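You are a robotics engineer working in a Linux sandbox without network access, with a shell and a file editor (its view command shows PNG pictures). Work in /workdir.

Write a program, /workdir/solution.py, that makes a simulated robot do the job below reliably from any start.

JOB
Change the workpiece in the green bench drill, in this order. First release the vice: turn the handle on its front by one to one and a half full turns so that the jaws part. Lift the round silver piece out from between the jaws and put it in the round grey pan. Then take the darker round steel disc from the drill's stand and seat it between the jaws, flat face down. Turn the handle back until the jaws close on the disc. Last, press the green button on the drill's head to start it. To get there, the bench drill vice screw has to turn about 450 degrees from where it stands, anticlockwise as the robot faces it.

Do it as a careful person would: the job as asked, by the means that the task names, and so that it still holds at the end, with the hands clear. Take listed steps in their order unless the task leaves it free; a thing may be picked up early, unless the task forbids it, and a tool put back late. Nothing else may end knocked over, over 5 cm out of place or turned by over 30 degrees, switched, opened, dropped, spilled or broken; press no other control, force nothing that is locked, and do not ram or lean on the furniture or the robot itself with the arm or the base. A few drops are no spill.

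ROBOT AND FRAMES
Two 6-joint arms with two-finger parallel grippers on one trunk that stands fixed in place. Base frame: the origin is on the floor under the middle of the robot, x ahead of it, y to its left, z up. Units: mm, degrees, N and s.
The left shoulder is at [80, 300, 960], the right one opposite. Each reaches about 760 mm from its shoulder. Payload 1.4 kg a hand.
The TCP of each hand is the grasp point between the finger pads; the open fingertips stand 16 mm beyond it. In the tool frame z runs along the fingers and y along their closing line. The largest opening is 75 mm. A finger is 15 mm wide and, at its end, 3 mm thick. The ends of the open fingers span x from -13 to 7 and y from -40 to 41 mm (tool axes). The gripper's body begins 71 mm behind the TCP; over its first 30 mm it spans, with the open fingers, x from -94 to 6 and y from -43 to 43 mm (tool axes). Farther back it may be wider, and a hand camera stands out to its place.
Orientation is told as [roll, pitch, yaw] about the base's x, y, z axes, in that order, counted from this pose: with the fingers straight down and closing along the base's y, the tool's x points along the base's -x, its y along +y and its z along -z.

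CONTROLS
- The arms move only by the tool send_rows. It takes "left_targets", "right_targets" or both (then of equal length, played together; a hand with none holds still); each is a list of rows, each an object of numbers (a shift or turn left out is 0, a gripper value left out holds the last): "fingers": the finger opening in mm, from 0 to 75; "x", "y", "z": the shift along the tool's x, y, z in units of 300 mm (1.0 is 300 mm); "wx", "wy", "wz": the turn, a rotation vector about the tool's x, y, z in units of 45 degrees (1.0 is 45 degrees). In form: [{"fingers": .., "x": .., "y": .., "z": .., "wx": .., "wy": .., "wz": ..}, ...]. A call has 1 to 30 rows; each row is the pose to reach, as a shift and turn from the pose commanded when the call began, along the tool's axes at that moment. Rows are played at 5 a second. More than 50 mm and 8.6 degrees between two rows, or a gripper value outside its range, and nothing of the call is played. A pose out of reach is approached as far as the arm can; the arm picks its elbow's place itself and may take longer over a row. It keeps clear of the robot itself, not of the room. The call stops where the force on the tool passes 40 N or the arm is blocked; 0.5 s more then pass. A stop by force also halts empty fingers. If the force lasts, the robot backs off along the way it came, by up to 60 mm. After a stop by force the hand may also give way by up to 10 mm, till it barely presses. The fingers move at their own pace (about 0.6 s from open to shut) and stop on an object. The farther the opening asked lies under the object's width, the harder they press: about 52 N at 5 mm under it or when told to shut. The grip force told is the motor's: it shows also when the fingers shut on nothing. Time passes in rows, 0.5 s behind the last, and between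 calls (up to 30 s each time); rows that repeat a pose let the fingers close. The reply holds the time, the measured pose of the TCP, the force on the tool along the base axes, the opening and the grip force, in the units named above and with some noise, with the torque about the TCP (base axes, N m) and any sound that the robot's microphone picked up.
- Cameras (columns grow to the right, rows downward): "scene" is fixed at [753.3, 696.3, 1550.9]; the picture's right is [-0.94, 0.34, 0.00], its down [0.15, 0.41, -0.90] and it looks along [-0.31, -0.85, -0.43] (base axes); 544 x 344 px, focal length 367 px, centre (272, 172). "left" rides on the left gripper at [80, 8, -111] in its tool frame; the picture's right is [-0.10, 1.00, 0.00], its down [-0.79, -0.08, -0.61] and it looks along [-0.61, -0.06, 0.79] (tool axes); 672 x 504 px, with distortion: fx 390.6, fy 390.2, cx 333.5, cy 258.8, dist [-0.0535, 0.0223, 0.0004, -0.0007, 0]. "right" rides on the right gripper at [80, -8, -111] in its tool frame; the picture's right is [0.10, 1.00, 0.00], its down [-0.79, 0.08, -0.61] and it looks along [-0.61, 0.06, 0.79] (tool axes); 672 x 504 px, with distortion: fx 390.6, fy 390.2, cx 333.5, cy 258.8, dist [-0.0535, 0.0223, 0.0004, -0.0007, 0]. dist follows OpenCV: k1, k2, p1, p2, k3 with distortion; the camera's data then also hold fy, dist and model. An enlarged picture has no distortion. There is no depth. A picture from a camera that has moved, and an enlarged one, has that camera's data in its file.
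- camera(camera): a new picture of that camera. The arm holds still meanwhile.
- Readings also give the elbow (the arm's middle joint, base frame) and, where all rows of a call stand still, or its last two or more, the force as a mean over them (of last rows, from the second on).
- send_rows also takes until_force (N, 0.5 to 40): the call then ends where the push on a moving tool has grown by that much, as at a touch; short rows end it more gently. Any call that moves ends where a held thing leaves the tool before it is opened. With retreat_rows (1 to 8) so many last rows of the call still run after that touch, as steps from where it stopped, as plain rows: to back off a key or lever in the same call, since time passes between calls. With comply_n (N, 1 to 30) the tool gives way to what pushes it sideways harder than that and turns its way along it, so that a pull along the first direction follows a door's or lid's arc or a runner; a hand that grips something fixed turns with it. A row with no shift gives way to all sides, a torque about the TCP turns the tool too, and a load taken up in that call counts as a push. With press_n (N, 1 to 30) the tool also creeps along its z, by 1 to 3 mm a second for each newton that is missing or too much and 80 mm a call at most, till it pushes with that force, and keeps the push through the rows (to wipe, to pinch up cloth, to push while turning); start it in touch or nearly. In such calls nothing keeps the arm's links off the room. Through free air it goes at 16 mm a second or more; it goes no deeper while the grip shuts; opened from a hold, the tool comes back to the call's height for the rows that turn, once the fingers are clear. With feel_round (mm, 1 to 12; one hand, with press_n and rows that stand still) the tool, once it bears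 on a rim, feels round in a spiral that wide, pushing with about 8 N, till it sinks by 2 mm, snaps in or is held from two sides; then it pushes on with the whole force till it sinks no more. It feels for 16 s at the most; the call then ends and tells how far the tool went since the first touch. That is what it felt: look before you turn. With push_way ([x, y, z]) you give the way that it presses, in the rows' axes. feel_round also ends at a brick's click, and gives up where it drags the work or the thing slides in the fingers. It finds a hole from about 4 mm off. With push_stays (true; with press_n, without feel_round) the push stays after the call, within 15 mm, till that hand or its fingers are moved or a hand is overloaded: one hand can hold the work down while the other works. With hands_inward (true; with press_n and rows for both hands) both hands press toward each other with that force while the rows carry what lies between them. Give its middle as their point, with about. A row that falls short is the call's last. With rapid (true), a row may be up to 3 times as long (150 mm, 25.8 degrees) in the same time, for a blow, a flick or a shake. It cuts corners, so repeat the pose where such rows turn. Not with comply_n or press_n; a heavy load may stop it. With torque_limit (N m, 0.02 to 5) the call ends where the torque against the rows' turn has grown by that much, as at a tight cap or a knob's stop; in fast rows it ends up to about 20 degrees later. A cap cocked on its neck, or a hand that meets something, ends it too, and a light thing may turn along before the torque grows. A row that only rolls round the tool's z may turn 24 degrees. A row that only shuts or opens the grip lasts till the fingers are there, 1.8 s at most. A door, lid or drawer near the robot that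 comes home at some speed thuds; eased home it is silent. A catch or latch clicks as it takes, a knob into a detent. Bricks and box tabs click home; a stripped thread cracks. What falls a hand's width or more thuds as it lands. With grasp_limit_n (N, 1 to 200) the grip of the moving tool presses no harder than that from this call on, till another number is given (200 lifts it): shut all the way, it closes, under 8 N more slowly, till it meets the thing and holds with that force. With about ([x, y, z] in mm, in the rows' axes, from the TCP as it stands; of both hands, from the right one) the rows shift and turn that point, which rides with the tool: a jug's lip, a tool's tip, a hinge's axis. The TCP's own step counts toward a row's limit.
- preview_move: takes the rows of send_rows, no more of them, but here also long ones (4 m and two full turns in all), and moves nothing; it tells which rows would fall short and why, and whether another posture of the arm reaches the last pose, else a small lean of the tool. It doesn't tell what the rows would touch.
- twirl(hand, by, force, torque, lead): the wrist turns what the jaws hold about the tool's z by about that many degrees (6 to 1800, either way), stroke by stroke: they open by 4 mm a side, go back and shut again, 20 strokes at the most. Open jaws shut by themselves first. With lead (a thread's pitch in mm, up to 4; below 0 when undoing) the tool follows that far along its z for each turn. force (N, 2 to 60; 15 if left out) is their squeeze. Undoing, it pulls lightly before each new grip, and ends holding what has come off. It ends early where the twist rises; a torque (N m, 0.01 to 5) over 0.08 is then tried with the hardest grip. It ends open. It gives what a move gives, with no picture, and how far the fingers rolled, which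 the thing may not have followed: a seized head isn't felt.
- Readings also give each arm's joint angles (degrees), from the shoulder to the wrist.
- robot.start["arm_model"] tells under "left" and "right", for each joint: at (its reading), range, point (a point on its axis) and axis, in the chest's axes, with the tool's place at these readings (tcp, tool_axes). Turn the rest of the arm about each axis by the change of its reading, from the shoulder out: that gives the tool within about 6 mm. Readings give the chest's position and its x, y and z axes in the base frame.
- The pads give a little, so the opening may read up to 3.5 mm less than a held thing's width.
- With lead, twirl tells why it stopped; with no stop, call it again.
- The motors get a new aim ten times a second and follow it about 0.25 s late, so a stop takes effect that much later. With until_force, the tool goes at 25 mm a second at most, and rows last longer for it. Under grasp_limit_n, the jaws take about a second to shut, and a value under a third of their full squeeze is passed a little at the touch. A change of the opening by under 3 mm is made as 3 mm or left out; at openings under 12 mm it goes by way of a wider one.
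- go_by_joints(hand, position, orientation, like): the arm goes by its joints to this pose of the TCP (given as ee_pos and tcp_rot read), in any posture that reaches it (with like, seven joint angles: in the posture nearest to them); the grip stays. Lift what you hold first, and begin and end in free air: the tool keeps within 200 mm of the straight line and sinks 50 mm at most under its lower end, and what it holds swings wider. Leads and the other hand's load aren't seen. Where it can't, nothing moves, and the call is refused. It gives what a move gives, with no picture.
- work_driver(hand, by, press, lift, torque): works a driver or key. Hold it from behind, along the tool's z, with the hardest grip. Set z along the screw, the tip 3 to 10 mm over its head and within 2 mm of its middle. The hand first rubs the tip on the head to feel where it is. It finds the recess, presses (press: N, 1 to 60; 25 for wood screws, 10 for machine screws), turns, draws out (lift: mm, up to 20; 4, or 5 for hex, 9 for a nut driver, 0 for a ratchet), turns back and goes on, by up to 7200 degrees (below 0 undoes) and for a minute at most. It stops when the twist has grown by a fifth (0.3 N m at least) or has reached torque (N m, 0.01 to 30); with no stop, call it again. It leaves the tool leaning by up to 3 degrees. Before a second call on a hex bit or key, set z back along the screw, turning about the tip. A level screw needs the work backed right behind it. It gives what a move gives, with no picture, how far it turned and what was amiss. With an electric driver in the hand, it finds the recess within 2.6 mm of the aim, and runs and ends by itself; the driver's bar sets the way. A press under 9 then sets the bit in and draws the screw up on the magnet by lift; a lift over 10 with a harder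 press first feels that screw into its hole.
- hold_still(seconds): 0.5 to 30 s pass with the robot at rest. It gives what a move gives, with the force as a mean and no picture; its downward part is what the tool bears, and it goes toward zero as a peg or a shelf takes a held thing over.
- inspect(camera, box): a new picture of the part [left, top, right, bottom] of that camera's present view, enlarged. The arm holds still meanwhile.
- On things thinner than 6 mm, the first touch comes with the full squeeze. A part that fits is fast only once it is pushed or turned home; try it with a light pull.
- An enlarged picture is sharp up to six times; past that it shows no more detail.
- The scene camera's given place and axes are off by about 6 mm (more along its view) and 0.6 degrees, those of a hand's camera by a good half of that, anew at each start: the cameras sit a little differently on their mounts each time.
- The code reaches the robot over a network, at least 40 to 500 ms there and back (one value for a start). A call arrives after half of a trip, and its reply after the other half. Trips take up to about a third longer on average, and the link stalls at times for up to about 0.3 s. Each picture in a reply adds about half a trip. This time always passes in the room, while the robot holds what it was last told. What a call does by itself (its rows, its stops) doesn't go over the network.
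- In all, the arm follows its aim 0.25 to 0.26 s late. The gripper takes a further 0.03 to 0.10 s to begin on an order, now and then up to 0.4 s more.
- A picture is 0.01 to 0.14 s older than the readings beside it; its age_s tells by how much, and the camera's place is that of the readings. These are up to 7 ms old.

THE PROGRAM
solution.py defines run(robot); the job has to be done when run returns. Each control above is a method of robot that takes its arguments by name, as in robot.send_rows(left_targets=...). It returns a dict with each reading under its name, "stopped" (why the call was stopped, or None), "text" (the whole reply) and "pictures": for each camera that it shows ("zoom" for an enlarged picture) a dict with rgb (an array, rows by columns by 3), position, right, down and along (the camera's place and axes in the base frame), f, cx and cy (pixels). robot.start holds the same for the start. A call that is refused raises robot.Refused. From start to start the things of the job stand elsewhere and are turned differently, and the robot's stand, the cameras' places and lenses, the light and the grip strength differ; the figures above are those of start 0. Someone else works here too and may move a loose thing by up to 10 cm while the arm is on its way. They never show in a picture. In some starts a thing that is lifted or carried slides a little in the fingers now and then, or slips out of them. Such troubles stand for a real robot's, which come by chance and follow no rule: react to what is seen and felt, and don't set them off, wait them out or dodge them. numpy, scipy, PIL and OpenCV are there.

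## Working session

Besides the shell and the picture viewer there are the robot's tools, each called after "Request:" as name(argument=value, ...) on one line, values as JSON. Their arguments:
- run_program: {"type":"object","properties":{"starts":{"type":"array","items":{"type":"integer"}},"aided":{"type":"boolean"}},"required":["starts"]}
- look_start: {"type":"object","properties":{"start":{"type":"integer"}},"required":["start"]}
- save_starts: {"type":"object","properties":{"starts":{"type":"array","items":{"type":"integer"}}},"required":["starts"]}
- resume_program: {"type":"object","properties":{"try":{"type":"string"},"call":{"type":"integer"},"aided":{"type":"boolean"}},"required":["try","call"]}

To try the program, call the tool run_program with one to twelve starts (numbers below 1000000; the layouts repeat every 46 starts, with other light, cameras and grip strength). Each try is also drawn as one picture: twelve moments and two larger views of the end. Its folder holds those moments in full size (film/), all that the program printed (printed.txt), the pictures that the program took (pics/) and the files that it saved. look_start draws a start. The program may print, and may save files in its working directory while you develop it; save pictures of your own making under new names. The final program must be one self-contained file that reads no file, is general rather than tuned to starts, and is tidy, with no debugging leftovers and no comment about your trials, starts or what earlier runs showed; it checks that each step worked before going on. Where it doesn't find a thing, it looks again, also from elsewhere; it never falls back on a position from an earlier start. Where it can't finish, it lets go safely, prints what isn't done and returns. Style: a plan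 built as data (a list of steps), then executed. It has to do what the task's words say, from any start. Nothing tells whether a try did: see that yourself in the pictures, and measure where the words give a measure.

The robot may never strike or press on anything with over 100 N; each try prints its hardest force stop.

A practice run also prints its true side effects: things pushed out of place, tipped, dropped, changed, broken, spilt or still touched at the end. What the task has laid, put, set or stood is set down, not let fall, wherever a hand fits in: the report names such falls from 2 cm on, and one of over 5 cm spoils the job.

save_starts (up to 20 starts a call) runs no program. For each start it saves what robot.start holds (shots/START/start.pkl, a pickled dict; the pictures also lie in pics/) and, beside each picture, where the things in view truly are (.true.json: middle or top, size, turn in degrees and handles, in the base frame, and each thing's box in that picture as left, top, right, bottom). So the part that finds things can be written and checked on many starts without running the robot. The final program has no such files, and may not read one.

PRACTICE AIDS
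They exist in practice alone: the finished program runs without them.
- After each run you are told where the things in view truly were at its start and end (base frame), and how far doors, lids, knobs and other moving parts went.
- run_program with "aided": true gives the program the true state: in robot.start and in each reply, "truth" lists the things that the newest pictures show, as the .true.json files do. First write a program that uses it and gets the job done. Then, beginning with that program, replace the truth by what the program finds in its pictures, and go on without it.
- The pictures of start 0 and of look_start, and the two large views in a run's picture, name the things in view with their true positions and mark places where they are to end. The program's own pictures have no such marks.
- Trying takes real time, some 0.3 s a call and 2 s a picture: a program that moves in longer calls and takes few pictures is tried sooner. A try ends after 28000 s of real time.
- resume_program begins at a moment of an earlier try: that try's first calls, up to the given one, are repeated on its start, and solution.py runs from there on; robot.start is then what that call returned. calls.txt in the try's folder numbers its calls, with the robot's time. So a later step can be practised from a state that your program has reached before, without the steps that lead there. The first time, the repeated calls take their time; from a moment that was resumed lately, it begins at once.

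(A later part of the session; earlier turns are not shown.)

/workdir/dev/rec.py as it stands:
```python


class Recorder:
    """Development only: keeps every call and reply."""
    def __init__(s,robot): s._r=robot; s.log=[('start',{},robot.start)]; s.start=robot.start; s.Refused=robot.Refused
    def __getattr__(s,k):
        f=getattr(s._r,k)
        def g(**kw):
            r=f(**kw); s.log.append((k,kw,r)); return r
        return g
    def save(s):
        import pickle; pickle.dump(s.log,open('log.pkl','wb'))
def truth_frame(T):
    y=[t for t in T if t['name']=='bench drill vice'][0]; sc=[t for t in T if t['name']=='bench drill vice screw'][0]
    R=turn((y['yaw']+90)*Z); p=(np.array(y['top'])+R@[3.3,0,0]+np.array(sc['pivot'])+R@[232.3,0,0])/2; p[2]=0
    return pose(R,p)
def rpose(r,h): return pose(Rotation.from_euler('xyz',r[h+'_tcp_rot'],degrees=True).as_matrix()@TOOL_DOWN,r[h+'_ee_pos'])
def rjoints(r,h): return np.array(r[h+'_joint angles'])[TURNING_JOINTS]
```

```bash
cd /workdir; cat src/60_bench.py src/70_worker.py
```

```text
# ---------------------------------------------------------------- what is known of the work

CRANK_PARTS = {solid.name for solid in CRANK}
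STANDING, LYING = [None], list(range(0, 180, 20))
# Loose things may be anywhere on the stand, so the arms travel above this layer.
CLUTTER = Solid('clutter', 'plain', block((-400, 400), (-235, 235), (730, 812))).moved(STAND_POSE)


def site_of(place):
    return {SEAT: 'jaws', DECK: 'deck', PAN_FLOOR: 'pan'}.get(place[2], 'stand')


class Bench:
    """The vice's state and the loose things' places (under their middles) and, if they lie, headings, in the drill's frame."""

    def __init__(self):
        self.crank = self.crank_at_start = None
        self.places, self.headings = {}, dict.fromkeys(TOPS)

    def note(self, name, place, heading=None):
        self.places[name], self.headings[name] = place, heading

    def pose(self, name):
        return shift(self.places[name]) @ stance(name, self.headings[name])

    def turned(self):
        return 0.0 if self.crank_at_start is None else self.crank - self.crank_at_start

    def travel(self):
        return self.turned() * SCREW_LEAD / 360

    def gap(self):
        return FIXED_FACE - SLIDING_FACE + self.travel()

    def solids(self, without=()):
        solids = DRILL + SURROUNDINGS + moved(SLIDING_JAW, shift(-self.travel() * X))
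        if self.crank is not None:
            solids += moved(CRANK, crank_pose(self.crank))
        for name in self.places:
            solids += moved(PAN if name == 'pan' else [PIECES[name]], self.pose(name))
        return [solid for solid in solids if solid.name not in without]

    def spots(self, site):
        """Where a piece may be stood at a site: [(drawback, place)]."""
        if site == 'jaws':
            return [(0, np.array([FIXED_FACE - self.gap() / 2, 0, SEAT]))]
        if site == 'deck':
            return [(drawback, np.array([x - self.travel(), 0, DECK])) for drawback, x in ((0, -116), (3, -141), (3, -95))]
        middle = np.r_[self.places['pan'][:2], PAN_FLOOR]
        outward = unit((middle - HUB * (0.75, 0, 0)) * (1, 1, 0))
        return [(0, middle), (3, middle + 12 * outward)] + [(6, middle + 24 * turn(angle * Z) @ outward) for angle in (0, -45, 45)]

    def resting_places(self, name):
        """Every place where a thing could be standing."""
        stand = carry(STAND_POSE, grid(np.arange(-396, 200, 4), np.arange(-232, 236, 4), [STAND_TOP]))
        radius = TOPS[name].points[:, 0].max()
        places = [stand[(stand[:, 0] < -100 - radius) | (abs(stand[:, 1]) > 112 + radius)]]
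        if name != 'pan':
            plate = grid(np.arange(-96, 130, 4), np.arange(-108, 110, 4), [BASE_TOP])
            places += [plate[np.hypot(plate[:, 0] + 40, plate[:, 1]) > 95],
                       grid(np.arange(-168, -70, 3) - self.travel(), np.arange(-42, 43, 3), [DECK]),
                       grid(np.arange(FIXED_FACE - self.gap() + 20, FIXED_FACE - 18.5, 2), np.arange(-42, 43, 2), [SEAT])]
            if 'pan' in self.places:
                middle, floor = self.places['pan'], grid(np.arange(-45, 46, 3), np.arange(-45, 46, 3), [PAN_FLOOR - STAND_TOP])
                places[0] = places[0][np.linalg.norm(places[0] - middle, axis=1) > 80]
                places.append(middle + floor[np.hypot(floor[:, 0], floor[:, 1]) < 46])
        places = np.concatenate(places)
        for other in set(PIECES) & set(self.places) - {name}:
            places = places[np.linalg.norm(places - self.places[other], axis=1) > 36]
        return places

    def search(self, sight, name, near=None, within=np.inf, kinds=None):
        """Finds of a thing in a sight, best first. The kinds are the headings to try, for standing and for lying."""
        places, others = self.resting_places(name), self.solids(without={name})
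        if near is not None:
            places = places[np.linalg.norm(places - near, axis=1) < within]
        kinds = kinds or [STANDING] + [LYING] * (name in PIECES)
        finds = [find for headings in kinds for find in sight.search(name, others, places, headings)]
        return sorted(finds, key=lambda find: -find.merit)

    def check(self, sight, name, place, heading, within):
        """Seek a thing as it is thought to be: the find, and the share of it that the sight could show."""
        share = sight.face(figure(name, heading).moved(shift(place)), self.solids(without={name}))[1].mean()
        finds = self.search(sight, name, place, within, [[heading]]) if share > 0.25 else []
        return finds[0] if finds else Find(0.0, place, heading), share

    def measure_crank(self, sight, within):
        """Find the crank's angle within so many degrees of the one expected. Tells how well it was seen."""
        others, expected = self.solids(without=CRANK_PARTS), self.crank or 0.0
        angles, rest, field = expected + np.arange(-within, within + 1, 5.0), sight.scene(others), sight.view.edge_field(2)
        scores = []
        for angle in angles:
            solids = moved(CRANK, sight.to_camera @ crank_pose(angle)) + rest
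            outline = Outline(sight.view, solids, lambda solid: solid.name in CRANK_PARTS, 3)
            scores.append(outline.scores(sight.view, field, solids, [np.eye(4)])[0] if len(outline.owner) else 0.0)
        fits = [(angle, sight.fit(lambda values: moved(CRANK, shift(values[1:]) @ crank_pose(angle + values[0])), others, [5, 1, 1, 1]))
                for angle in angles[best_apart(angles[:, None], scores, 14, 3)]]
        angle, fit = max(fits, key=lambda entry: entry[1].support * entry[1].count ** 0.5)
        if fit.support > 0.25 and fit.count > 15:
            self.crank = angle + fit.values[0]
            return fit
        return None


# ---------------------------------------------------------------- getting about and finding things

GAZE = turn(-22 * Y) @ Z                # a line of sight past the fingertips, in the tool's frame
VICE = np.array([-110.0, 0.0, 915.0])
SEARCH_TARGETS = [(-290, 0, STAND_TOP), (-220, 130, STAND_TOP), (-260, -150, STAND_TOP), (-60, 0, SEAT),
                  (-40, 190, STAND_TOP), (-40, -190, STAND_TOP), (-170, 0, STAND_TOP + 20)]
CHANCE, LIKELY = 0.15, 0.28             # merits that anything may reach, and that suggest the thing sought
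PROOF = 0.42                            # merit beyond chance, over several sights, that proves it


class Cell:
    """Both arms at the bench: planning their ways, and looking for things."""

    def __init__(self, robot):
        self.robot, self.random = robot, np.random.default_rng(0)
        self.bench, self.arms, self.active, self.setbacks = Bench(), [], None, 0

    def choose(self, options, complaint=''):
        """The best of (merit, arm, ...) options. After setbacks, chance has a say, so that tries differ."""
        options = list(options)
        if not options:
            raise Setback(complaint)
        return max(options, key=lambda option: option[0] + 4 * (option[1] is self.active)
                   + 3 * min(self.setbacks, 3) * self.random.random())[1:]

    def obstacles(self, arm, without=(), clutter=False):
        """What the arm has to keep clear of while the other one is at rest."""
        resting = [solid for other in self.arms if other is not arm
                   for solid in arm_solids(other.chain(other.kinematics.home), WIDE_OPEN, other.camera)]
        return Obstacles(self.bench.solids(without) + moved(TRUNK, arm.frame) + resting + [CLUTTER] * clutter)

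    def travel(self, arm, goal, opening=None):
        """Bring the arm to a posture by a free way, after the other has gone to rest."""
        if self.active not in (None, arm):
            self.rest()
        self.active = arm
        if opening is not None and abs(arm.opening - opening) > 2:
            arm.fingers(opening)
        obstacles, hand = self.obstacles(arm, clutter=True), arm.hand()
        ends = [(end, obstacles.clearance(arm.spheres(end, hand), 60)) for end in (arm.joints, goal)]

        def free(joints):
            needed = min([margin] + [room - 1.5 + 1.5 * np.abs(joints - end).max() for end, room in ends])
            return obstacles.clearance(arm.spheres(joints, hand), margin) >= needed

        for margin in (25, 14) if arm.calibrated else (55, 40):
            way = find_way(arm.joints, goal, free, arm.kinematics.low + 6, arm.kinematics.high - 6, self.random)
            if way:
                arm.rebase(0.3)
                return arm.sweep(way, FAST if arm.held is None else LADEN)
        raise Setback(f'the {arm.name} arm has no free way')

    def reach(self, arm, tool, opening=None):
        """Travel to a pose of the tool."""
        postures = arm.postures([tool], 0.0)
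        if not postures:
            raise Setback(f'the {arm.name} arm does not reach so far')
        self.travel(arm, postures[0], opening)

    def rest(self):
        if self.active:
            self.travel(self.active, self.active.kinematics.home)
        self.active = None

    def look(self, arm):
        others = [solid for other in self.arms if other is not arm for solid in other.solids()]
        return arm.look(self.bench.solids(), others)

    def viewpoints(self, arm, target, distance, without, used):
        """Options (merit, arm, posture) from which the arm's camera sees the target, if possible from a new side."""
        obstacles, hand, solids = self.obstacles(arm, clutter=True), arm.hand(), self.bench.solids(without)
        marks = lathe(target, Z, [(0, 18), (-8, 18)], 6)
        for azimuth, tilt, farther in grid(np.arange(-120, 121, 20), np.arange(0, 61, 15), (0, 110)):
            axes = tool_axes(azimuth, tilt)
            gaze = axes @ GAZE
            eye = target - (distance + farther) * gaze
            postures = arm.postures([pose(axes, eye - axes @ arm.camera)], spare=8)
            if postures and obstacles.clearance(arm.spheres(postures[0], hand), 60) > (25 if arm.calibrated else 55):
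                share = np.mean(cast(solids, eye, unit(marks - eye))[1] > np.linalg.norm(marks - eye, axis=1) - 5)
                novelty = min([0.4] + [np.linalg.norm(unit(target - sight.eye()) - gaze) for sight in used])
                merit = 30 * share + 15 * unit(VICE - eye) @ gaze + 20 * min(0.7, -gaze[2]) + 30 * novelty - farther / 20
                yield merit - 20 * (-gaze[2] < GRAZING) * bool(without & set(TOPS)) - np.abs(postures[0] - arm.joints).mean() / 5, arm, postures[0]

    def view(self, target, without, arms=None, distance=290, used=()):
        """Take a camera to where it sees the target, if there is such a place, and look. A laden arm does all the looking."""
        arms = arms or [arm for arm in self.arms if arm.held] or self.arms
        options = [option for arm in arms for option in self.viewpoints(arm, target, distance, without, used)]
        if not options:
            return None
        arm, posture = self.choose(options)
        self.travel(arm, posture)
        return self.look(arm)

    def calibrate(self, arm):
        """Have the arm learn where the drill is, unless it knows."""
        if not arm.calibrated:
            self.view(VICE, CRANK_PARTS, [arm], 340)
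        if not arm.calibrated:
            raise Setback(f'the {arm.name} hand does not see the drill')

    def overview(self):
        """An enlarged view of the stand from the fixed camera."""
        region = self.scene.view.project(carry(self.scene.to_camera, block((-400, -50), (-220, 180), (STAND_TOP, JAW_TOP))))
        low, high = np.clip([region.min(0), region.max(0)], 0, self.scene.view.size)
        zoom = View(self.robot.inspect(camera='scene', box=[int(edge) for edge in (*low, *high)])['pictures']['zoom'])
        robot = [solid for arm in self.arms for solid in arm.solids()] + moved(TRUNK, self.arms[0].frame)
        return Sight(zoom, self.scene.to_camera, moved(robot, self.scene.to_camera))

    def sights(self, name, known, used):
        """Views in which to seek a thing: where it was, from the fixed camera, then in the pan and all over the stand."""
        if known is not None:
            yield self.view(known + TOPS[name].centre, {name})
        self.rest()
        yield self.overview()
        pan = [self.bench.places['pan'] + 30 * Z] if 'pan' in self.bench.places else []
        for target in pan + SEARCH_TARGETS:
            yield self.view(np.array(target, float), {name}, distance=340, used=used)

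    def evidence(self, sights, name, find):
        """How much the sights together speak for a find, and how the best of them has it."""
        checks = [self.bench.check(sight, name, find.place, find.heading, 8) for sight in sights]
        clearest = max((find for find, _ in checks), key=lambda find: find.merit)
        return clearest._replace(merit=sum(find.merit - CHANCE * share for find, share in checks))

    def locate(self, name):
        """Find a loose thing and note how it rests. Looks are added, from other sides, until the evidence is enough."""
        bench, sights = self.bench, []
        known = bench.places.pop(name, None)
        for sight in filter(None, self.sights(name, known, sights)):
            sights.append(sight)
            if known is not None:
                find, _ = bench.check(sight, name, known, bench.headings[name], 14)
                if find.merit > LIKELY:
                    return bench.note(name, find.place, find.heading)
            suspects = [find for find in bench.search(sight, name)[:4] if find.merit > CHANCE]
            for closer in (True, True, True, False) if suspects else ():
                find = max((self.evidence(sights, name, find) for find in suspects), key=lambda find: find.merit)
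                if find.merit > PROOF and len(sights) > 1:
                    return bench.note(name, find.place, find.heading)
                worth = closer and find.merit > LIKELY - CHANCE
                close_up = worth and self.view(find.place + TOPS[name].centre, {name}, distance=240, used=sights)
                if not close_up:
                    break
                sights.append(close_up)
                suspects += bench.search(close_up, name, find.place, 40)[:2]
        raise Setback(f'the {name} is nowhere to be seen')

    def recognise(self, sight, name):
        """Note where exactly a thing is. It is a setback if the sight shows its place without it."""
        bench = self.bench
        find, share = bench.check(sight, name, bench.places[name], bench.headings[name], 14)
        if find.merit > CHANCE:
            bench.note(name, find.place, find.heading)
        elif share > 0.5 and find.merit < CHANCE / 2:
            raise Setback(f'the {name} is no longer where it was')

    def find_crank(self, within):
        sight = self.view(HUB, CRANK_PARTS, distance=260)
        if not sight or not self.bench.measure_crank(sight, within):
            raise Setback('the handle of the vice is not in view')

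    def survey(self):
        """Find the drill, its handle and the loose things."""
        self.rest()
        picture = self.robot.camera(camera='scene') if self.setbacks else self.robot.start
        view, robot = View(picture['pictures']['scene']), list(TRUNK)
        for name in ('left', 'right'):
            kinematics = Kinematics(self.robot.start, name)
            robot += arm_solids(kinematics.chain(kinematics.home), WIDE_OPEN, (80, 0, -111))
        fit, drill = find_drill(view, robot)[0]
        if fit.support < 0.25:
            raise Setback('the drill is not in view')
        self.scene = Sight(view, nudge(fit.values) @ inverse(view.pose) @ drill, [])
        self.arms = self.arms or [Arm(self.robot, name, self.random) for name in ('left', 'right')]
        for arm in self.arms:
            arm.start_from(drill)
        self.bench, sight = Bench(), self.overview()
        self.bench.note('silver piece', self.bench.spots('jaws')[0][1])
        for name in ('pan', 'steel disc'):
            finds = [find for find in self.bench.search(sight, name, kinds=[STANDING]) if site_of(find.place) == 'stand']
            if finds and finds[0].merit > LIKELY:
                self.bench.note(name, finds[0].place)
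        for arm in self.arms:
            self.calibrate(arm)
        self.find_crank(180)
        self.bench.crank_at_start = self.bench.crank
        for name in ('pan', 'steel disc'):
            if name not in self.bench.places:
                self.locate(name)
```

```bash
cd /workdir; cat src/80_skills.py src/90_plan.py
```

```text
# ---------------------------------------------------------------- the work

PEG = HUB + (-28, 0, CRANK_RADIUS)      # where the peg is thickest, with the crank upright
PEG_IN_HAND = np.array([-3.0, 0.0, 2.0])
FINGERTIP = np.array([(FINGER_EDGE, 0, FINGER_END), (-5.5, 0, FINGER_END)])
OPEN_FOR_PEG, OPEN_FOR_PIECE = 42.0, 58.0
RIMS = {SEAT: JAW_TOP, PAN_FLOOR: STAND_TOP + 40}
# Grips on a standing piece: the fingers' tilt and the grip's drawback; for steep ones also how high the tips are over its foot.
LEVEL_GRIPS = [(80, 0), (75, 2), (85, 4), (70, 5)]
STEEP_GRIPS = [(30, 0, 5), (15, 0, 5), (0, 0, 5), (42, 0, 5), (-20, 0, 5), (50, 1, 5), (56, 2, 5), (50, 2, 8), (56, 3, 11)]
FAIR = 18                               # the merit of a transfer that is worth making
ROUGHLY, CLOSELY = (3.5, 3.5, 6.0), (1.5, 1.5, 2.5)


def peg_grip(angle, tilt, roll):
    """The tool's pose on the peg with the crank at an angle; roll is about the screw, counted like that angle."""
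    axes = turn(-roll * X) @ tool_axes(0, tilt)
    return pose(axes, carry(crank_pose(angle), PEG) - axes @ PEG_IN_HAND)


def drawn_back(tool, distance):
    return tool @ shift(-distance * Z)


def tip_height(tool):
    return carry(tool, FINGERTIP)[:, 2].min()


def with_tips_at(tool, height):
    return shift((height - tip_height(tool)) * Z) @ tool


def piece_grip(tilt, height, along):
    """The tool's pose in the frame of a standing piece, whose axis crosses the fingers so far along them."""
    axes = tool_axes(0, tilt)
    return with_tips_at(pose(axes, -axes @ (0.5, 0, along)), height)


def piece_grips(name, sites):
    """The grips [(drawback, pose)] that may serve at all of the sites. The less of the piece they hold, the worse."""
    top = PIECE_HEIGHT[name]
    steep = [(drawback + 2.5 * max(0, 15 + height - top), piece_grip(tilt, height, 8.5)) for tilt, drawback, height in STEEP_GRIPS]
    level = [(drawback, piece_grip(tilt, top - 11.5, 5.0)) for tilt, drawback in LEVEL_GRIPS]
    return steep * ('jaws' not in sites) + level * (sites <= {'jaws', 'deck'})


def sides(name, heading):
    """The sides [(drawback, pose in its frame)] from which a piece can be taken. One that lies rolls aside for a finger."""
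    if heading is None:
        return [(0, pose(turn(azimuth * Z))) for azimuth in range(-165, 181, 15)]
    return [(abs(aside) + abs(roll) / 5, shift(aside * Y) @ swing(flip * X, PIECES[name].centre) @ pose(turn(roll * Z)))
            for flip, roll, aside in grid((0, 180), (0, -20, 20), (0, -6, 6, -11, 11))]


def way_in(grip, piece, side, back, up):
    """Tool poses that lead to a grip on a piece in a pose: waiting, over the rim around it, and there."""
    lying = piece[2, 2] < 0.5
    floor, there = round(piece[2, 3] - PIECE_RADIUS * lying), piece @ side @ grip
    over = shift((max(RIMS.get(floor, 0) - floor, 30 * lying) + 11) * Z) @ there
    waiting = drawn_back(there, back)
    waiting[2, 3] = max(waiting[2, 3], over[2, 3]) + up
    return waiting, over, with_tips_at(there, JAW_TOP + 5) if floor == SEAT else there


def best(options):
    return max(options, default=None, key=lambda option: option[0])


class Worker(Cell):
    """The steps of the job."""

    def __init__(self, robot):
        super().__init__(robot)
        self.way_out, self.grip, self.fallen = [], None, False

    def back_out(self):
        way, self.way_out = self.way_out, []
        if way:
            self.active.glide(way, STEADY)

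    def strokes(self, arm, by):
        """Options (merit, arm, tilt, roll, degrees) for turning the crank with one grip, by at most so much."""
        obstacles, hand = self.obstacles(arm, CRANK_PARTS | {'hub', 'neck'}, True), hand_spheres(OPEN_FOR_PEG, arm.camera)
        start, turns = self.bench.crank, np.linspace(0, by, int(abs(by) // 10) + 2)
        for tilt, roll in grid((85, 70, 55), np.arange(-100, 41, 20) * np.sign(by)):
            room = 30.0
            for number, degrees in enumerate(turns):
                grip = peg_grip(start + degrees, tilt, roll + degrees)
                postures = arm.postures([drawn_back(grip, 60), grip], spare=7)
                room = postures and min([room] + [obstacles.clearance(arm.spheres(joints, hand)) for joints in postures])
                if not postures or room < 8:
                    break
                if number:
                    yield abs(degrees) / 4 + room / 3 + tilt / 15, arm, tilt, roll, degrees

    def crank_in_hand(self, arm):
        """The crank's angle as the hand on its peg tells it."""
        _, y, z = carry(arm.tool(), PEG_IN_HAND) - HUB
        return self.bench.crank + wrap(np.degrees(np.arctan2(y, z)) - self.bench.crank)

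    def stroke(self, by):
        """Take the peg, turn the crank by as much of the angle as one grip allows, and let go. Tells if it stalled."""
        bench = self.bench
        arm, tilt, roll, degrees = self.choose((option for arm in self.arms for option in self.strokes(arm, np.clip(by, -200, 200))),
                                               'the handle is out of reach')
        self.reach(arm, drawn_back(peg_grip(bench.crank, tilt, roll), 60), OPEN_FOR_PEG)
        planned = bench.crank
        if not bench.measure_crank(self.look(arm), 20) or abs(bench.crank - planned) > 12:
            self.find_crank(90)
            raise Setback('the handle is not where it should be')
        start = bench.crank
        grip = peg_grip(start, tilt, roll)
        arm.settle(drawn_back(grip, 55), ROUGHLY)
        self.way_out = [drawn_back(grip, 60)]
        arm.glide([grip], STEADY)
        arm.settle(grip, (2.0, 2.5, 2.5))
        if not 10 < arm.fingers(0.0) < 22:
            raise Setback('the fingers missed the handle')
        offset, stalled, self.way_out = self.crank_in_hand(arm) - start, False, []
        for part in np.array_split(np.linspace(0, degrees, int(abs(degrees) // 5) + 2)[1:], int(abs(degrees) // 30) + 1):
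            arm.trace([peg_grip(start + step, tilt, roll + step) for step in part])
            bench.crank = self.crank_in_hand(arm) - offset
            stalled = abs(start + part[-1] - bench.crank) > 20
            if stalled:
                break
        self.leave_crank(arm)
        return stalled

    def leave_crank(self, arm):
        arm.relax()
        arm.fingers(OPEN_FOR_PEG)
        arm.glide([drawn_back(arm.tool(), 60)], STEADY)
        self.bench.measure_crank(self.look(arm), 40)

    def open_vice(self, least, most):
        """Turn the handle anticlockwise until it is between so many degrees from where it stood."""
        while self.bench.turned() < least:
            if self.stroke((least + most) / 2 - self.bench.turned()):
                raise Setback('the handle does not turn')

    def close_vice(self):
        """Turn the handle clockwise until the jaws stop it, which has to be at the width of the disc."""
        while self.bench.gap() > 2 * PIECE_RADIUS - 2.5:
            if self.stroke(-200):
                break
        if abs(self.bench.gap() - 2 * PIECE_RADIUS) > 2:
            raise Setback('the jaws did not stop at the disc')

    def gauge(self, arm, name, opening):
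        """A measure of the room that the arm has in a posture, aside from a piece. Fingertips need less of it."""
        obstacles, hand = self.obstacles(arm, {name}), hand_spheres(opening, arm.camera)

        def room(joints):
            spheres = arm.spheres(joints, hand)
            fine = spheres[:, 3] < 5
            return min(obstacles.clearance(spheres[~fine], 23) - 3, 3 * obstacles.clearance(spheres[fine], 6) + 3)
        return room

    def approaches(self, arm, name, grip, place, heading=None):
        """Options (merit, arm, place, (side, back, up)) for reaching a piece at a place with a grip."""
        room, near, far = self.gauge(arm, name, OPEN_FOR_PIECE), self.obstacles(arm, {name}), self.obstacles(arm, clutter=True)
        load = np.c_[carry(inverse(grip), lathe((0, 0, 0), Z, [(6, 18), (PIECE_HEIGHT[name], 18)], 12)), np.full(24, 2)]
        hand, piece = np.r_[hand_spheres(OPEN_FOR_PIECE, arm.camera), load], shift(place) @ stance(name, heading)
        for drawback, side in sides(name, heading):
            _, over, there = way_in(grip, piece, side, 0, 0)
            postures = arm.postures([there, over], spare=4)
            inner = min(map(room, postures)) if postures else 0
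            for back, up in ((70, 4), (110, 4), (110, 35), (150, 20), (45, 45)) if inner > 0 else ():
                waiting = way_in(grip, piece, side, back, up)[0]
                outer = arm.postures(between(over, waiting, 25, 10), spare=4)
                if outer:
                    passage = min(min(room(joints), 3 * near.clearance(arm.spheres(joints, load)[:24], 7)) for joints in outer)
                    aloft = far.clearance(arm.spheres(outer[-1], hand), 20)
                    seen = carry(arm.mount @ inverse(waiting), place + PIECE_HEIGHT[name] * Z)
                    framed = np.clip(30 + np.degrees(np.arctan2(seen[1], seen[2])), 0, 10)
                    if min(passage, aloft) > 0:
                        leeway = min(map(arm.leeway, postures + outer))
                        merit = min(inner, passage, 2 * leeway) + aloft / 4 + min(leeway, 25) / 3 + framed - back / 60
                        yield merit - drawback, arm, place, (side, back, up)

    def placings(self, arm, name, grip, spots):
        for drawback, spot in spots:
            for merit, *rest in self.approaches(arm, name, grip, spot):
                yield merit - drawback, *rest

    def transfers(self, name, place, spots, heading=None):
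        """Options (merit, arm, grip, route) for taking a piece at a place so that it can be stood at one of the spots."""
        sites = {site_of(spot) for _, spot in spots} | ({site_of(place)} if heading is None else set())
        for arm, (drawback, grip) in itertools.product(self.arms, piece_grips(name, sites)):
            take = best(self.approaches(arm, name, grip, place, heading))
            put = take and best(self.placings(arm, name, grip, spots))
            if put:
                yield min(take[0], put[0]) + (take[0] + put[0]) / 10 - drawback, arm, grip, take[3]

    def stages(self, name, spots):
        """Spots on the vice's back from which a piece can be taken on to one of the given spots."""
        for drawback, stage in self.bench.spots('deck'):
            onward = best(self.transfers(name, stage, spots))
            if onward:
                yield drawback + max(0, 35 - onward[0]), stage

    def shoves(self, arm, name):
        """Ways (from, to, end) of pushing a standing piece along with the edge of the shut fingers."""
        place = self.bench.places[name]
        things = self.obstacles(arm, {name, 'stand', 'base'} if place[2] == BASE_TOP else {name, 'stand'})
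        for azimuth, tilt, roll, length in grid(np.arange(-165, 181, 15), (30, 40, 50, 56, 62, 70), (90, -90), (40, 70)):
            axes = tool_axes(azimuth, tilt, roll)
            way, end = axes[:, 0], place + length * axes[:, 0]
            beside = pose(axes, place + turn(azimuth * Z) @ (12, 0, 7) - (PIECE_RADIUS + 9) * way - axes @ FINGERTIP[0])
            inside = (abs(carry(inverse(STAND_POSE), end)[:2]) < STAND_HALF - 45).all()
            if inside and things.clearance(beads(place + 10 * way + 10 * Z, end + 10 * Z, PIECE_RADIUS, 4)) > 4:
                yield beside, shift((length + 9) * way) @ beside, end

    def tippings(self, name):
        """Ways (from, to, end) of tipping a lying piece onto its face with the shut fingertips."""
        bench, half = self.bench, PIECE_HEIGHT[name] / 2
        for heading in (bench.headings[name], bench.headings[name] + 180):
            way = turn(heading * Z) @ X
            end = bench.places[name] + (half + PIECE_RADIUS) * way
            if np.linalg.norm((bench.resting_places(name) - end) * (1, 1, 9), axis=1).min() < 10:
                for azimuth, tilt, roll in grid(np.arange(-105, 106, 15), (15, 30, 45, 60, 70), (0, 90, -90)):
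                    axes = tool_axes(heading + azimuth, tilt, roll)
                    beside = pose(axes, bench.places[name] + 28 * Z - (half + 14) * way - axes @ FINGERTIP.mean(0))
                    yield beside, shift((2 * half + 14) * way + 11 * Z) @ beside, end

    def pushes(self, arm, name):
        """Options (merit, arm, poses, end) for getting a piece to stand, or to stand more in the open."""
        lying, room = self.bench.headings[name] is not None, self.gauge(arm, name, 0.0)
        things, start = self.obstacles(arm, {name, 'stand', 'base', 'pan'}), self.gauge(arm, None, 0.0) if lying else room
        for beside, pushed, end in self.tippings(name) if lying else self.shoves(arm, name):
            postures = arm.postures([beside], spare=4)
            if postures and start(postures[0]) > 0:
                poses = [drawn_back(beside, 120), beside, pushed, drawn_back(shift(8 * unit(beside[:3, 3] - pushed[:3, 3])) @ pushed, 120)]
                postures = arm.postures(poses[:1] + [step for pair in zip(poses, poses[1:]) for step in between(*pair, 25, 10)], 4)
                merit = postures and min(min(room(joints), 2 * arm.leeway(joints)) for joints in postures)
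                if postures and merit > 0:
                    yield merit + things.clearance(beads(end + 30 * Z, end + 150 * Z, 0, 5), 70) / 4, arm, poses, end

    def useful_pushes(self, name, spots):
        """The best pushes to different ends, rated also by how well the piece can be taken from there to one of the spots."""
        options = [option for arm in self.arms for option in self.pushes(arm, name)]
        for index in best_apart(np.array([option[3] for option in options]), [option[0] for option in options], 25, 5):
            merit, arm, poses, end = options[index]
            onward = best(self.transfers(name, end, spots))
            yield merit + (min(onward[0], 2 * FAIR) / 2 if onward else 0), arm, poses, end

    def push(self, name, arm, poses, end):
        """Push a piece that cannot be gripped well as it is, so that it stands at the end."""
        place = self.bench.places[name]
        self.reach(arm, poses[0], 0.0)
        self.recognise(self.look(arm), name)
        waiting, beside, pushed, clear = (shift(self.bench.places[name] - place) @ tool for tool in poses)
        arm.settle(waiting, ROUGHLY)
        self.way_out = [waiting]
        arm.glide([drawn_back(beside, 30)], STEADY)
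        arm.settle(drawn_back(beside, 30), (2.0, 2.0, 3.5))
        arm.glide([beside], STEADY)
        arm.settle(beside, (2.5, 2.5, 2.5))
        arm.glide([pushed], GENTLE)
        self.bench.note(name, self.bench.places[name] + end - place)
        self.way_out = [clear @ shift(120 * Z), clear]
        self.back_out()

    def pick(self, arm, name, grip, route):
        """Take a piece and lift it clear."""
        bench = self.bench
        self.reach(arm, way_in(grip, bench.pose(name), *route)[0], OPEN_FOR_PIECE)
        self.recognise(self.look(arm), name)
        waiting, over, there = way_in(grip, bench.pose(name), *route)
        arm.settle(waiting, ROUGHLY)
        self.way_out = [over, waiting]
        arm.glide([over], STEADY)
        self.look(arm)
        arm.settle(over, (2.0, 2.0, 6.0))
        arm.glide([there], STEADY)
        arm.settle(there, CLOSELY)
        if site_of(bench.places[name]) == 'jaws':
            arm.slide((JAW_TOP - 9 - tip_height(arm.tool())) * Z)
        if abs(arm.fingers(0.0) - 39) > 4:
            raise Setback(f'the fingers missed the {name}')
        self.grip = inverse(bench.pose(name) @ route[0]) @ arm.tool()
        self.grip[1, 3] = 0.0
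        del bench.places[name]
        arm.held, arm.weight = PIECES[name].moved(inverse(self.grip)), PIECE_WEIGHT[name]
        arm.glide([over], GENTLE)
        arm.settle(over, (4.0, 4.0, 5.0))
        self.way_out = [waiting]
        self.back_out()

    def examine(self, arm):
        """Look, and see how the piece sits in the fingers."""
        sight, name = self.look(arm), arm.held.name
        centre = shift(arm.held.centre)
        fit = lock_on(sight.view, [arm.held.moved(arm.mount)], sight.blockers, lambda solid: solid.name == name,
                      np.diag(np.square([3, 0.7, 3, 0.7, 3, 0.7])), self.random, arm.mount @ centre)
        if fit.support > 0.25:
            self.grip = self.grip @ centre @ inverse(nudge(fit.values)) @ inverse(centre)
            arm.held = PIECES[name].moved(inverse(self.grip))
        return sight

    def put(self, arm, spots):
        """Stand the piece in the hand at one of the spots, and let go."""
        bench, name = self.bench, arm.held.name
        self.examine(arm)
        _, spot, route = self.choose(self.placings(arm, name, self.grip, spots), f'the {name} cannot be put down')
        self.reach(arm, way_in(self.grip, shift(spot), *route)[0])
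        sight, site = self.examine(arm), site_of(spot)
        if site == 'pan':
            pan = bench.places['pan']
            self.recognise(sight, 'pan')
            spot = spot + bench.places['pan'] - pan
        waiting, over, _ = way_in(self.grip, shift(spot), *route)
        arm.settle(waiting, ROUGHLY)
        self.way_out = [over, waiting]
        arm.glide([over], STEADY)
        self.examine(arm)
        there = shift(spot) @ route[0] @ self.grip
        ready = shift(((JAW_TOP - SEAT) * (site == 'jaws') + 7) * Z) @ there
        arm.glide([ready], GENTLE)
        arm.settle(ready, (2.5, 2.5, 3.5))
        if site == 'jaws':
            self.look(arm)
            arm.settle(ready, (1.0, 2.5, 3.5))
        lowest = JAW_TOP if site == 'jaws' else tip_height(there)
        arm.slide((lowest - 3 - tip_height(arm.tool())) * Z)
        arm.weight = 0.0
        arm.slide(-5 * Z)
        if tip_height(arm.tool()) > lowest + 5:
            arm.weight = PIECE_WEIGHT[name]
            raise Setback(f'the {name} does not go down')
        arm.fingers(arm.opening + 3.3 if site == 'jaws' else OPEN_FOR_PIECE)
        arm.held, self.fallen = None, False
        bench.note(name, spot)
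        self.back_out()

    def bring(self, name, site):
        """Bring a piece to a site. The jaws are reached with a level hand and the stand with a steep one,
        so on the way the piece is stood on the vice's back and taken anew.
        One that has fallen into the pan is lifted and set down properly."""
        bench = self.bench
        for arm in self.arms:
            if arm.held:
                self.put_somewhere(arm, site)
        for _ in range(8):
            self.locate(name)
            place, heading = bench.places[name], bench.headings[name]
            if site_of(place) == site and heading is None:
                if site == 'jaws' or not self.fallen:
                    return
                self.fallen = False
            if site == 'pan' and site_of(place) != 'jaws':
                self.locate('pan')
            spots = bench.spots(site)
            options = list(self.transfers(name, place, spots, heading))
            if not options:
                spots = list(self.stages(name, spots))
                options = list(self.transfers(name, place, spots, heading))
            if (site_of(place) == 'stand' or heading is not None) and not any(option[0] > FAIR for option in options):
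                pushes = list(self.useful_pushes(name, spots))
                if pushes:
                    self.push(name, *self.choose(pushes))
                    continue
            arm, grip, route = self.choose(options, f'the {name} is out of reach')
            self.pick(arm, name, grip, route)
            self.put(arm, spots)
        raise Setback(f'the {name} does not stay where it is put')

    def put_somewhere(self, arm, site):
        """Put the piece in the hand down at a site or, where its grip does not allow that, on the vice's back."""
        if site == 'pan':
            self.locate('pan')
        spots = self.bench.spots(site)
        self.put(arm, spots if any(self.placings(arm, arm.held.name, self.grip, spots)) else self.bench.spots('deck'))

    def presses(self, arm):
        """Options (merit, arm, tool) with the shut fingertips on the start button."""
        obstacles, hand = self.obstacles(arm), hand_spheres(0.0, arm.camera)
        for azimuth, tilt, roll in grid((0, -15, 15, -30, 30), (90, 100, 110, 120), (0, -45, 45)):
            axes = tool_axes(azimuth, tilt, roll)
            tool = pose(axes, BUTTON - axes @ FINGERTIP.mean(0))
            postures = arm.postures([shift(along * X) @ tool for along in (-75, -15, 15)], spare=2)
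            room = postures and obstacles.clearance(arm.spheres(postures[1], hand))
            if postures and room > 8:
                lamp = carry(inverse(shift(-75 * X) @ tool), lathe(LAMP, X, [(0, 12)], 8))
                hidden = np.mean(cast(hand_solids(0.0), arm.camera, unit(lamp - arm.camera))[0] >= 0)
                yield min(room, 12) + min(arm.leeway(postures[2]), 30) / 2 + 60 * axes[0, 2] - abs(roll) / 20 - 60 * hidden, arm, tool

    def running(self, sight):
        """Tells if the pilot lamp on the drill's head shines."""
        pixels = sight.view.project(carry(sight.to_camera, lathe(LAMP, X, [(0, 1.0), (0, 2.5), (0, 4.0)], 8)))
        return np.mean(sample(sight.view.rgb, pixels[None]).min(2) > 170) > 0.3

    def press_start(self):
        """Press the green button until it clicks, and see that the lamp is on."""
        arm, tool = self.choose((option for arm in self.arms for option in self.presses(arm)), 'the start button is out of reach')
        waiting = shift(-75 * X) @ tool
        self.reach(arm, waiting, 0.0)
        if self.running(self.look(arm)):
            return
        arm.settle(waiting, ROUGHLY)
        self.way_out = [waiting]
        arm.glide([shift(-14 * X) @ tool], STEADY)
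        self.look(arm)
        arm.settle(shift(-8 * X) @ tool, (3.0, 2.0, 2.5))
        arm.glide([shift(2 * X) @ tool], GENTLE)
        for force in range(2, 32, 2):
            astray = np.abs(arm.tool()[:3, 3] - tool[:3, 3]).max() > 11
            if astray or 'click' in str(arm.reply.get('heard')):
                break
            arm.follow([arm.goal], push=force * X)
        self.back_out()
        if not self.running(self.look(arm)):
            raise Setback('the drill has not started')

    def recover(self):
        """After a setback: let go of anything but a piece that is safely held, and get back into the open."""
        arm = self.active
        if arm is None:
            return
        arm.send([{}])
        if arm.held and arm.opening < 30:
            arm.held, arm.weight, self.fallen = None, 0.0, True
        if not arm.held and np.linalg.norm(carry(arm.tool(), PEG_IN_HAND) - HUB) < 65:
            self.way_out = []
            self.leave_crank(arm)
        elif not arm.held and self.way_out and arm.opening < OPEN_FOR_PIECE - 3 and arm.tool()[2, 3] < BUTTON[2] - 100:
            arm.fingers(OPEN_FOR_PIECE)
        self.back_out()

    def give_up(self):
        """Put down what the hand holds, and draw the arms back."""
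        for arm in self.arms:
            if arm.held:
                self.put(arm, self.bench.spots('deck'))
        self.rest()


# ---------------------------------------------------------------- the plan

ATTEMPTS = 7
PLAN = [
    ('find the drill and the things around it', Worker.survey, ()),
    ('release the vice', Worker.open_vice, (425, 475)),
    ('put the silver piece in the pan', Worker.bring, ('silver piece', 'pan')),
    ('seat the steel disc between the jaws', Worker.bring, ('steel disc', 'jaws')),
    ('close the jaws on the disc', Worker.close_vice, ()),
    ('start the drill', Worker.press_start, ()),
    ('draw the hands back', Worker.rest, ()),
]


def attempt(worker, step, arguments):
    """Try a step until it has worked. Tells if it did."""
    worker.setbacks = 0
    for _ in range(ATTEMPTS):
        try:
            if worker.setbacks:
                worker.recover()
            step(worker, *arguments)
            return True
        except Setback as setback:
            print('setback:', setback)
            worker.setbacks += 1
    return False


def run(robot):
    worker = Worker(robot)
    for number, (what, step, arguments) in enumerate(PLAN):
        if not attempt(worker, step, arguments):
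            worker.setbacks = 0
            attempt(worker, Worker.give_up, ())
            print('not done:', '; '.join(entry[0] for entry in PLAN[number:]))
            return
        print('done:', what)
```

```bash
cd /workdir; cat dev/trace.py dev/full.py build.sh; for s in 2 6 39; do echo "== $s"; grep -E 'DROP|LANDED|located|pushed|PRINT|Traceback|Error' runs/019_start$s/trace.txt | cut -c1-210; done
```

```text
# ---- development only: traces of calls with the truth beside them
import pickle, time, functools
np.set_printoptions(suppress=True, linewidth=170, precision=1)
class Tr:
    lines=[]; moves=[]; truth=None; looks=[]; t0=time.time(); n=0; depth=0
def note(*a):
    Tr.lines.append(f'[{Tr.n}] '+' '.join(str(round(float(x),2)) if isinstance(x,(float,np.floating)) else str(x) for x in a))
class Spy:
    def __init__(s,robot):
        s._r=robot; s.start=robot.start; s.Refused=robot.Refused; s.log=[]; Tr.truth={}; s.take(robot.start)
        Tr.D=truth_frame(robot.start['truth']) if robot.start.get('truth') else None
    def take(s,r):
        for t in r.get('truth') or []:
            if 'centre' in t: Tr.truth[t['name']]=t
    def __getattr__(s,k):
        f=getattr(s._r,k)
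        def g(**kw):
            r=f(**kw); Tr.n+=1; s.take(r); s.log.append((k,kw,{a:b for a,b in r.items() if a not in('pictures',)}))
            extra=[l for l in r['text'].split('\n') if l and not l.startswith(('stops so far','t:','left_','right_','chest','left joints','right joints'))] if k=='send_rows' else []
            if extra or r['stopped']: note('   TEXT',extra,r['stopped'])
            return r
        return g
def tplace(name):
    t=Tr.truth.get({'silver piece':'aluminium billet','steel disc':'steel billet','pan':'drip pan'}[name])
    if t is None or Tr.D is None: return None
    p=carry(inverse(Tr.D),t['centre']); p[2]=t['foot_top_z'][0]; return p,t['tilt']
def tcrank():
    t=Tr.truth.get('bench drill vice screw'); return None if t is None else round(469.4-t['now'],1)
def hook(cls,name,after):
    f=getattr(cls,name)
    @functools.wraps(f)
    def g(*a,**k):
        r=f(*a,**k); after(r,*a,**k); return r
    setattr(cls,name,g)
_pc=lock_on
def lock_on(view,solids,blockers,wanted,*a):
    fit=_pc(view,solids,blockers,wanted,*a); Tr.fit=fit
    if wanted is not is_matched: note('in hand',fit.support,fit.count,fit.values)
    return fit
def _look(r,arm,solids,blockers):
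    f=Tr.fit; note(f'look#{len(Tr.looks)}',arm.name,'sup',f.support,f.count,'nudge',f.values,'tool',arm.tool()[:3,3])
    Tr.looks.append(dict(rgb=r.view.rgb.astype('u1'),focal=r.view.focal,middle=r.view.middle,to_camera=r.to_camera,mount=arm.mount,opening=arm.opening,crank=Tr.w.bench.crank,crank0=Tr.w.bench.crank_at_start,
        places=dict(Tr.w.bench.places),headings=dict(Tr.w.bench.headings),held=None if arm.held is None else (arm.held.name,arm.held.points),arm=arm.name,n=Tr.n,truth={k:tplace(k) for k in TOPS},tcrank=tcrank(),tool=arm.tool()))
hook(Arm,'look',_look)
hook(Arm,'fingers',lambda r,arm,o:note('fingers',o,'->',r,'tool',arm.tool()[:3,3],'F',arm.force()))
hook(Arm,'settle',lambda r,arm,t,tol:note('settle',arm.tool()[:3,3]-t[:3,3]))
def _follow(r,arm,p,*a,**k):
    Tr.moves.append(dict(n=Tr.n,arm=arm.name,rows=len(p),dq=arm.joints-arm.goal,lead=arm.lead.copy(),bias=arm.bias.copy(),weight=arm.weight,q=arm.joints.copy(),aim=arm.aim.copy(),sag=arm.sag(arm.joints),opening=arm.opening,fine=bool(a)))
hook(Arm,'follow',_follow)
hook(Arm,'follow',lambda r,arm,p,*a,**k:note('  follow',len(p),'miss',arm.tool()[:3,3]-arm.chain(arm.goal)[0][:3,3],'dq',arm.joints-arm.goal,'F',arm.force(),*(('crank',Tr.w.crank_in_hand(arm),tcrank()) if 10<arm.opening<22 else (arm.opening,tplace(arm.held.name),'believed',carry(arm.tool()@inverse(Tr.w.grip),(0,0,0))) if arm.held else ())))
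hook(Bench,'measure_crank',lambda r,b,s,w:note('crank',b.crank,'true',tcrank(),r and (round(r.support,2),r.count,r.values)))
hook(Bench,'search',lambda r,b,s,name,*a,**k:note('search',name,[(round(float(m),2),p.round(1).tolist(),h and round(h)) for m,p,h in r[:2]],'true',tplace(name)))
hook(Cell,'choose',lambda r,c,o,*t:note('choose',r[0].name,*[np.round(x,1) if isinstance(x,(float,np.ndarray)) and np.size(x)<7 else type(x).__name__ for x in r[1:]]))
hook(Cell,'evidence',lambda r,c,s,name,f:note('evidence',len(s),r.merit,r.place,r.heading))
hook(Cell,'locate',lambda r,c,name:note('located',name,c.bench.places[name],c.bench.headings[name],'true',tplace(name)))
hook(Worker,'push',lambda r,w,name,arm,poses,end:note('pushed',name,'to',end,'true',tplace(name)))
hook(Cell,'__init__',lambda r,c,robot:setattr(Tr,'w',c))
def traced(body):
    def run(robot):
        spy=Spy(robot)
        try: body(spy)
        except Exception:
            import traceback; note(traceback.format_exc()); print(traceback.format_exc()[-400:])
        finally:
            note('real time',time.time()-Tr.t0,'cpu',time.process_time())
            open('trace.txt','w').write('\n'.join(Tr.lines)+'\n'); pickle.dump(spy.log,open('log.pkl','wb'))
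            for l in Tr.looks: l['rgb']=cv2.imencode('.jpg',l['rgb'],[1,97])[1]
            pickle.dump(Tr.looks,open('looks.pkl','wb')); pickle.dump(Tr.moves,open('moves.pkl','wb'))
    return run
_print=print
def print(*a): note('PRINT',*a)
run=traced(run)
#!/bin/bash
# ./build.sh -> final ; ./build.sh dev/eN.py -> traced development build
cd /workdir
if [ -z "$1" ]; then cat src/*.py > solution.py; else cat src/*.py dev/rec.py dev/trace.py $1 > solution.py; fi
python -c "import ast;ast.parse(open('solution.py').read())"
== 2
[8] PRINT done: find the drill and the things around it
[71] PRINT done: release the vice
[74] located silver piece [ -3.7  -0.8 910. ] None true (array([ -2.2,  -0.5, 910. ]), 0)
[87] PRINT setback: the right arm was stopped: stopped in row 10 (right hand): the held thing left the tool; the commanded pose is now the measured one
[94] located silver piece [ -6.2  -0.4 910. ] None true (array([ -5.3,  -0.6, 910. ]), 0)
[124] located silver piece [-120.7    2.3  928. ] None true (array([-119.9,    1.4,  928. ]), 0)
[126] located pan [-240.3 -140.1  770. ] None true (array([-240.1, -139.2,  770. ]), 0)
[138] DROP silver piece (array([-144.1, -142.6,  898. ]), 8)
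[140] LANDED (array([-141.2, -144.7,  770. ]), 180)
[140] PRINT setback: dropped on purpose
[152] located silver piece [-141.5 -144.7  770. ] None true (array([-141.2, -144.7,  770. ]), 180)
[155] located pan [-236.6 -137.8  770. ] None true (array([-240.1, -139.2,  770. ]), 0)
[179] located silver piece [-241.7 -138.2  774. ] None true (array([-240.4, -138.3,  774. ]), 180)
[179] PRINT done: put the silver piece in the pan
[181] located steel disc [-317.1   51.3  770. ] None true (array([-316.8,   51. ,  770. ]), 0)
[192] PRINT setback: the right arm was stopped: stopped in row 8 (right hand): the held thing left the tool; the commanded pose is now the measured one
[214] located steel disc [-365.7   60.8  770. ] 99.59 true (array([-365.4,   58.9,  766. ]), 90)
[228] DROP steel disc (array([-257.7,   43.8,  937. ]), 96)
[230] LANDED (array([-79.9, 204.3, 770. ]), 0)
[230] PRINT setback: dropped on purpose
[248] located steel disc [-79.6 206.4 770. ] None true (array([-79.9, 204.3, 770. ]), 0)
[274] located steel disc [-143.2    2.   928. ] None true (array([-142.4,    1.7,  928. ]), 0)
[300] located steel disc [ -3.3   2.  910. ] None true (array([ -3.8,   1.1, 910. ]), 0)
[300] PRINT done: seat the steel disc between the jaws
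[307] PRINT setback: the handle is not where it should be
[400] PRINT done: close the jaws on the disc
[412] PRINT done: start the drill
[413] PRINT done: draw the hands back
== 6
[8] PRINT done: find the drill and the things around it
[56] PRINT done: release the vice
[59] located silver piece [ -3.6  -0.4 910. ] None true (array([ -2.2,  -0.5, 910. ]), 0)
[84] located silver piece [-119.9    2.5  928. ] None true (array([-119. ,    1.7,  928. ]), 0)
[86] located pan [-206.7  -71.9  770. ] None true (array([-207.1,  -71.9,  770. ]), 0)
[98] DROP silver piece (array([-120. ,  -97.7,  972. ]), 4)
[100] LANDED (array([-302.8,  -31.2,  774. ]), 0)
[100] PRINT setback: dropped on purpose
[105] located silver piece [-301.3  -33.3  770. ] None true (array([-302.8,  -31.2,  774. ]), 0)
[109] located pan [-279.5  -57.1  770. ] None true (array([-277.8,  -56.1,  770. ]), 0)
[109] PRINT setback: the silver piece is out of reach
[112] located silver piece [-305.2  -31.   774. ] None true (array([-302.8,  -31.2,  774. ]), 0)
[114] located pan [-279.3  -56.6  770. ] None true (array([-277.8,  -56.1,  770. ]), 0)
[114] PRINT setback: the silver piece is out of reach
[117] located silver piece [-304.3  -30.3  774. ] None true (array([-302.8,  -31.2,  774. ]), 0)
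[117] PRINT done: put the silver piece in the pan
[119] located steel disc [-342.1   92.   770. ] None true (array([-340. ,   91.5,  770. ]), 0)
[131] DROP steel disc (array([-333.7,  161.9,  904. ]), 11)
[133] LANDED (array([-312.1,  725.3,    0. ]), 0)
[133] PRINT setback: dropped on purpose
[154] located steel disc [ -8.6  29.8 910. ] 143.62 true (array([-312.1,  725.3,    0. ]), 0)
[154] PRINT setback: the steel disc is out of reach
[168] located steel disc [ -1.8  14.4 910. ] None true (array([-312.1,  725.3,    0. ]), 0)
[168] PRINT done: seat the steel disc between the jaws
[282] PRINT setback: the jaws did not stop at the disc
[283] PRINT setback: the jaws did not stop at the disc
[284] PRINT setback: the jaws did not stop at the disc
[285] PRINT setback: the jaws did not stop at the disc
[286] PRINT setback: the jaws did not stop at the disc
[287] PRINT not done: close the jaws on the disc; start the drill; draw the hands back
== 39
[9] PRINT done: find the drill and the things around it
[55] PRINT done: release the vice
[58] located silver piece [ -2.8  -0.9 910. ] None true (array([ -1.5,  -0.2, 910. ]), 0)
[82] located silver piece [-120.7    5.5  928. ] None true (array([-120.2,    5.5,  928. ]), 0)
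[84] located pan [-186.   -73.1  770. ] None true (array([-185.6,  -73.2,  770. ]), 0)
[100] DROP silver piece (array([-140.2,  -30.4,  997. ]), 8)
[102] LANDED (array([-181.1, -122.7,  770. ]), 90)
[102] PRINT setback: dropped on purpose
[107] located silver piece [-181.1 -123.7  774. ] 160.21 true (array([-181.1, -122.7,  770. ]), 90)
[109] located pan [-183.7  -83.5  770. ] None true (array([-183.5,  -83. ,  770. ]), 0)
[125] PRINT setback: the right arm was stopped: stopped in row 1 (right hand): the force on the tool passed its limit at 43 N (the readings are from after the stop); the commanded pose is now the measured one
[131] located silver piece [-180.5  -83.9  774. ] 164.13 true (array([-180.4,  -83.4,  767. ]), 90)
[152] PRINT setback: the pan is nowhere to be seen
[155] located silver piece [-180.8  -78.4  770. ] 167.37 true (array([-180.4,  -83.4,  767. ]), 90)
[174] PRINT setback: the pan is nowhere to be seen
[177] located silver piece [-183.5  -79.8  770. ] 167.51 true (array([-180.4,  -83.4,  767. ]), 90)
[196] PRINT setback: the pan is nowhere to be seen
[197] PRINT not done: put the silver piece in the pan; seat the steel disc between the jaws; close the jaws on the disc; start the drill; draw the hands back
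```

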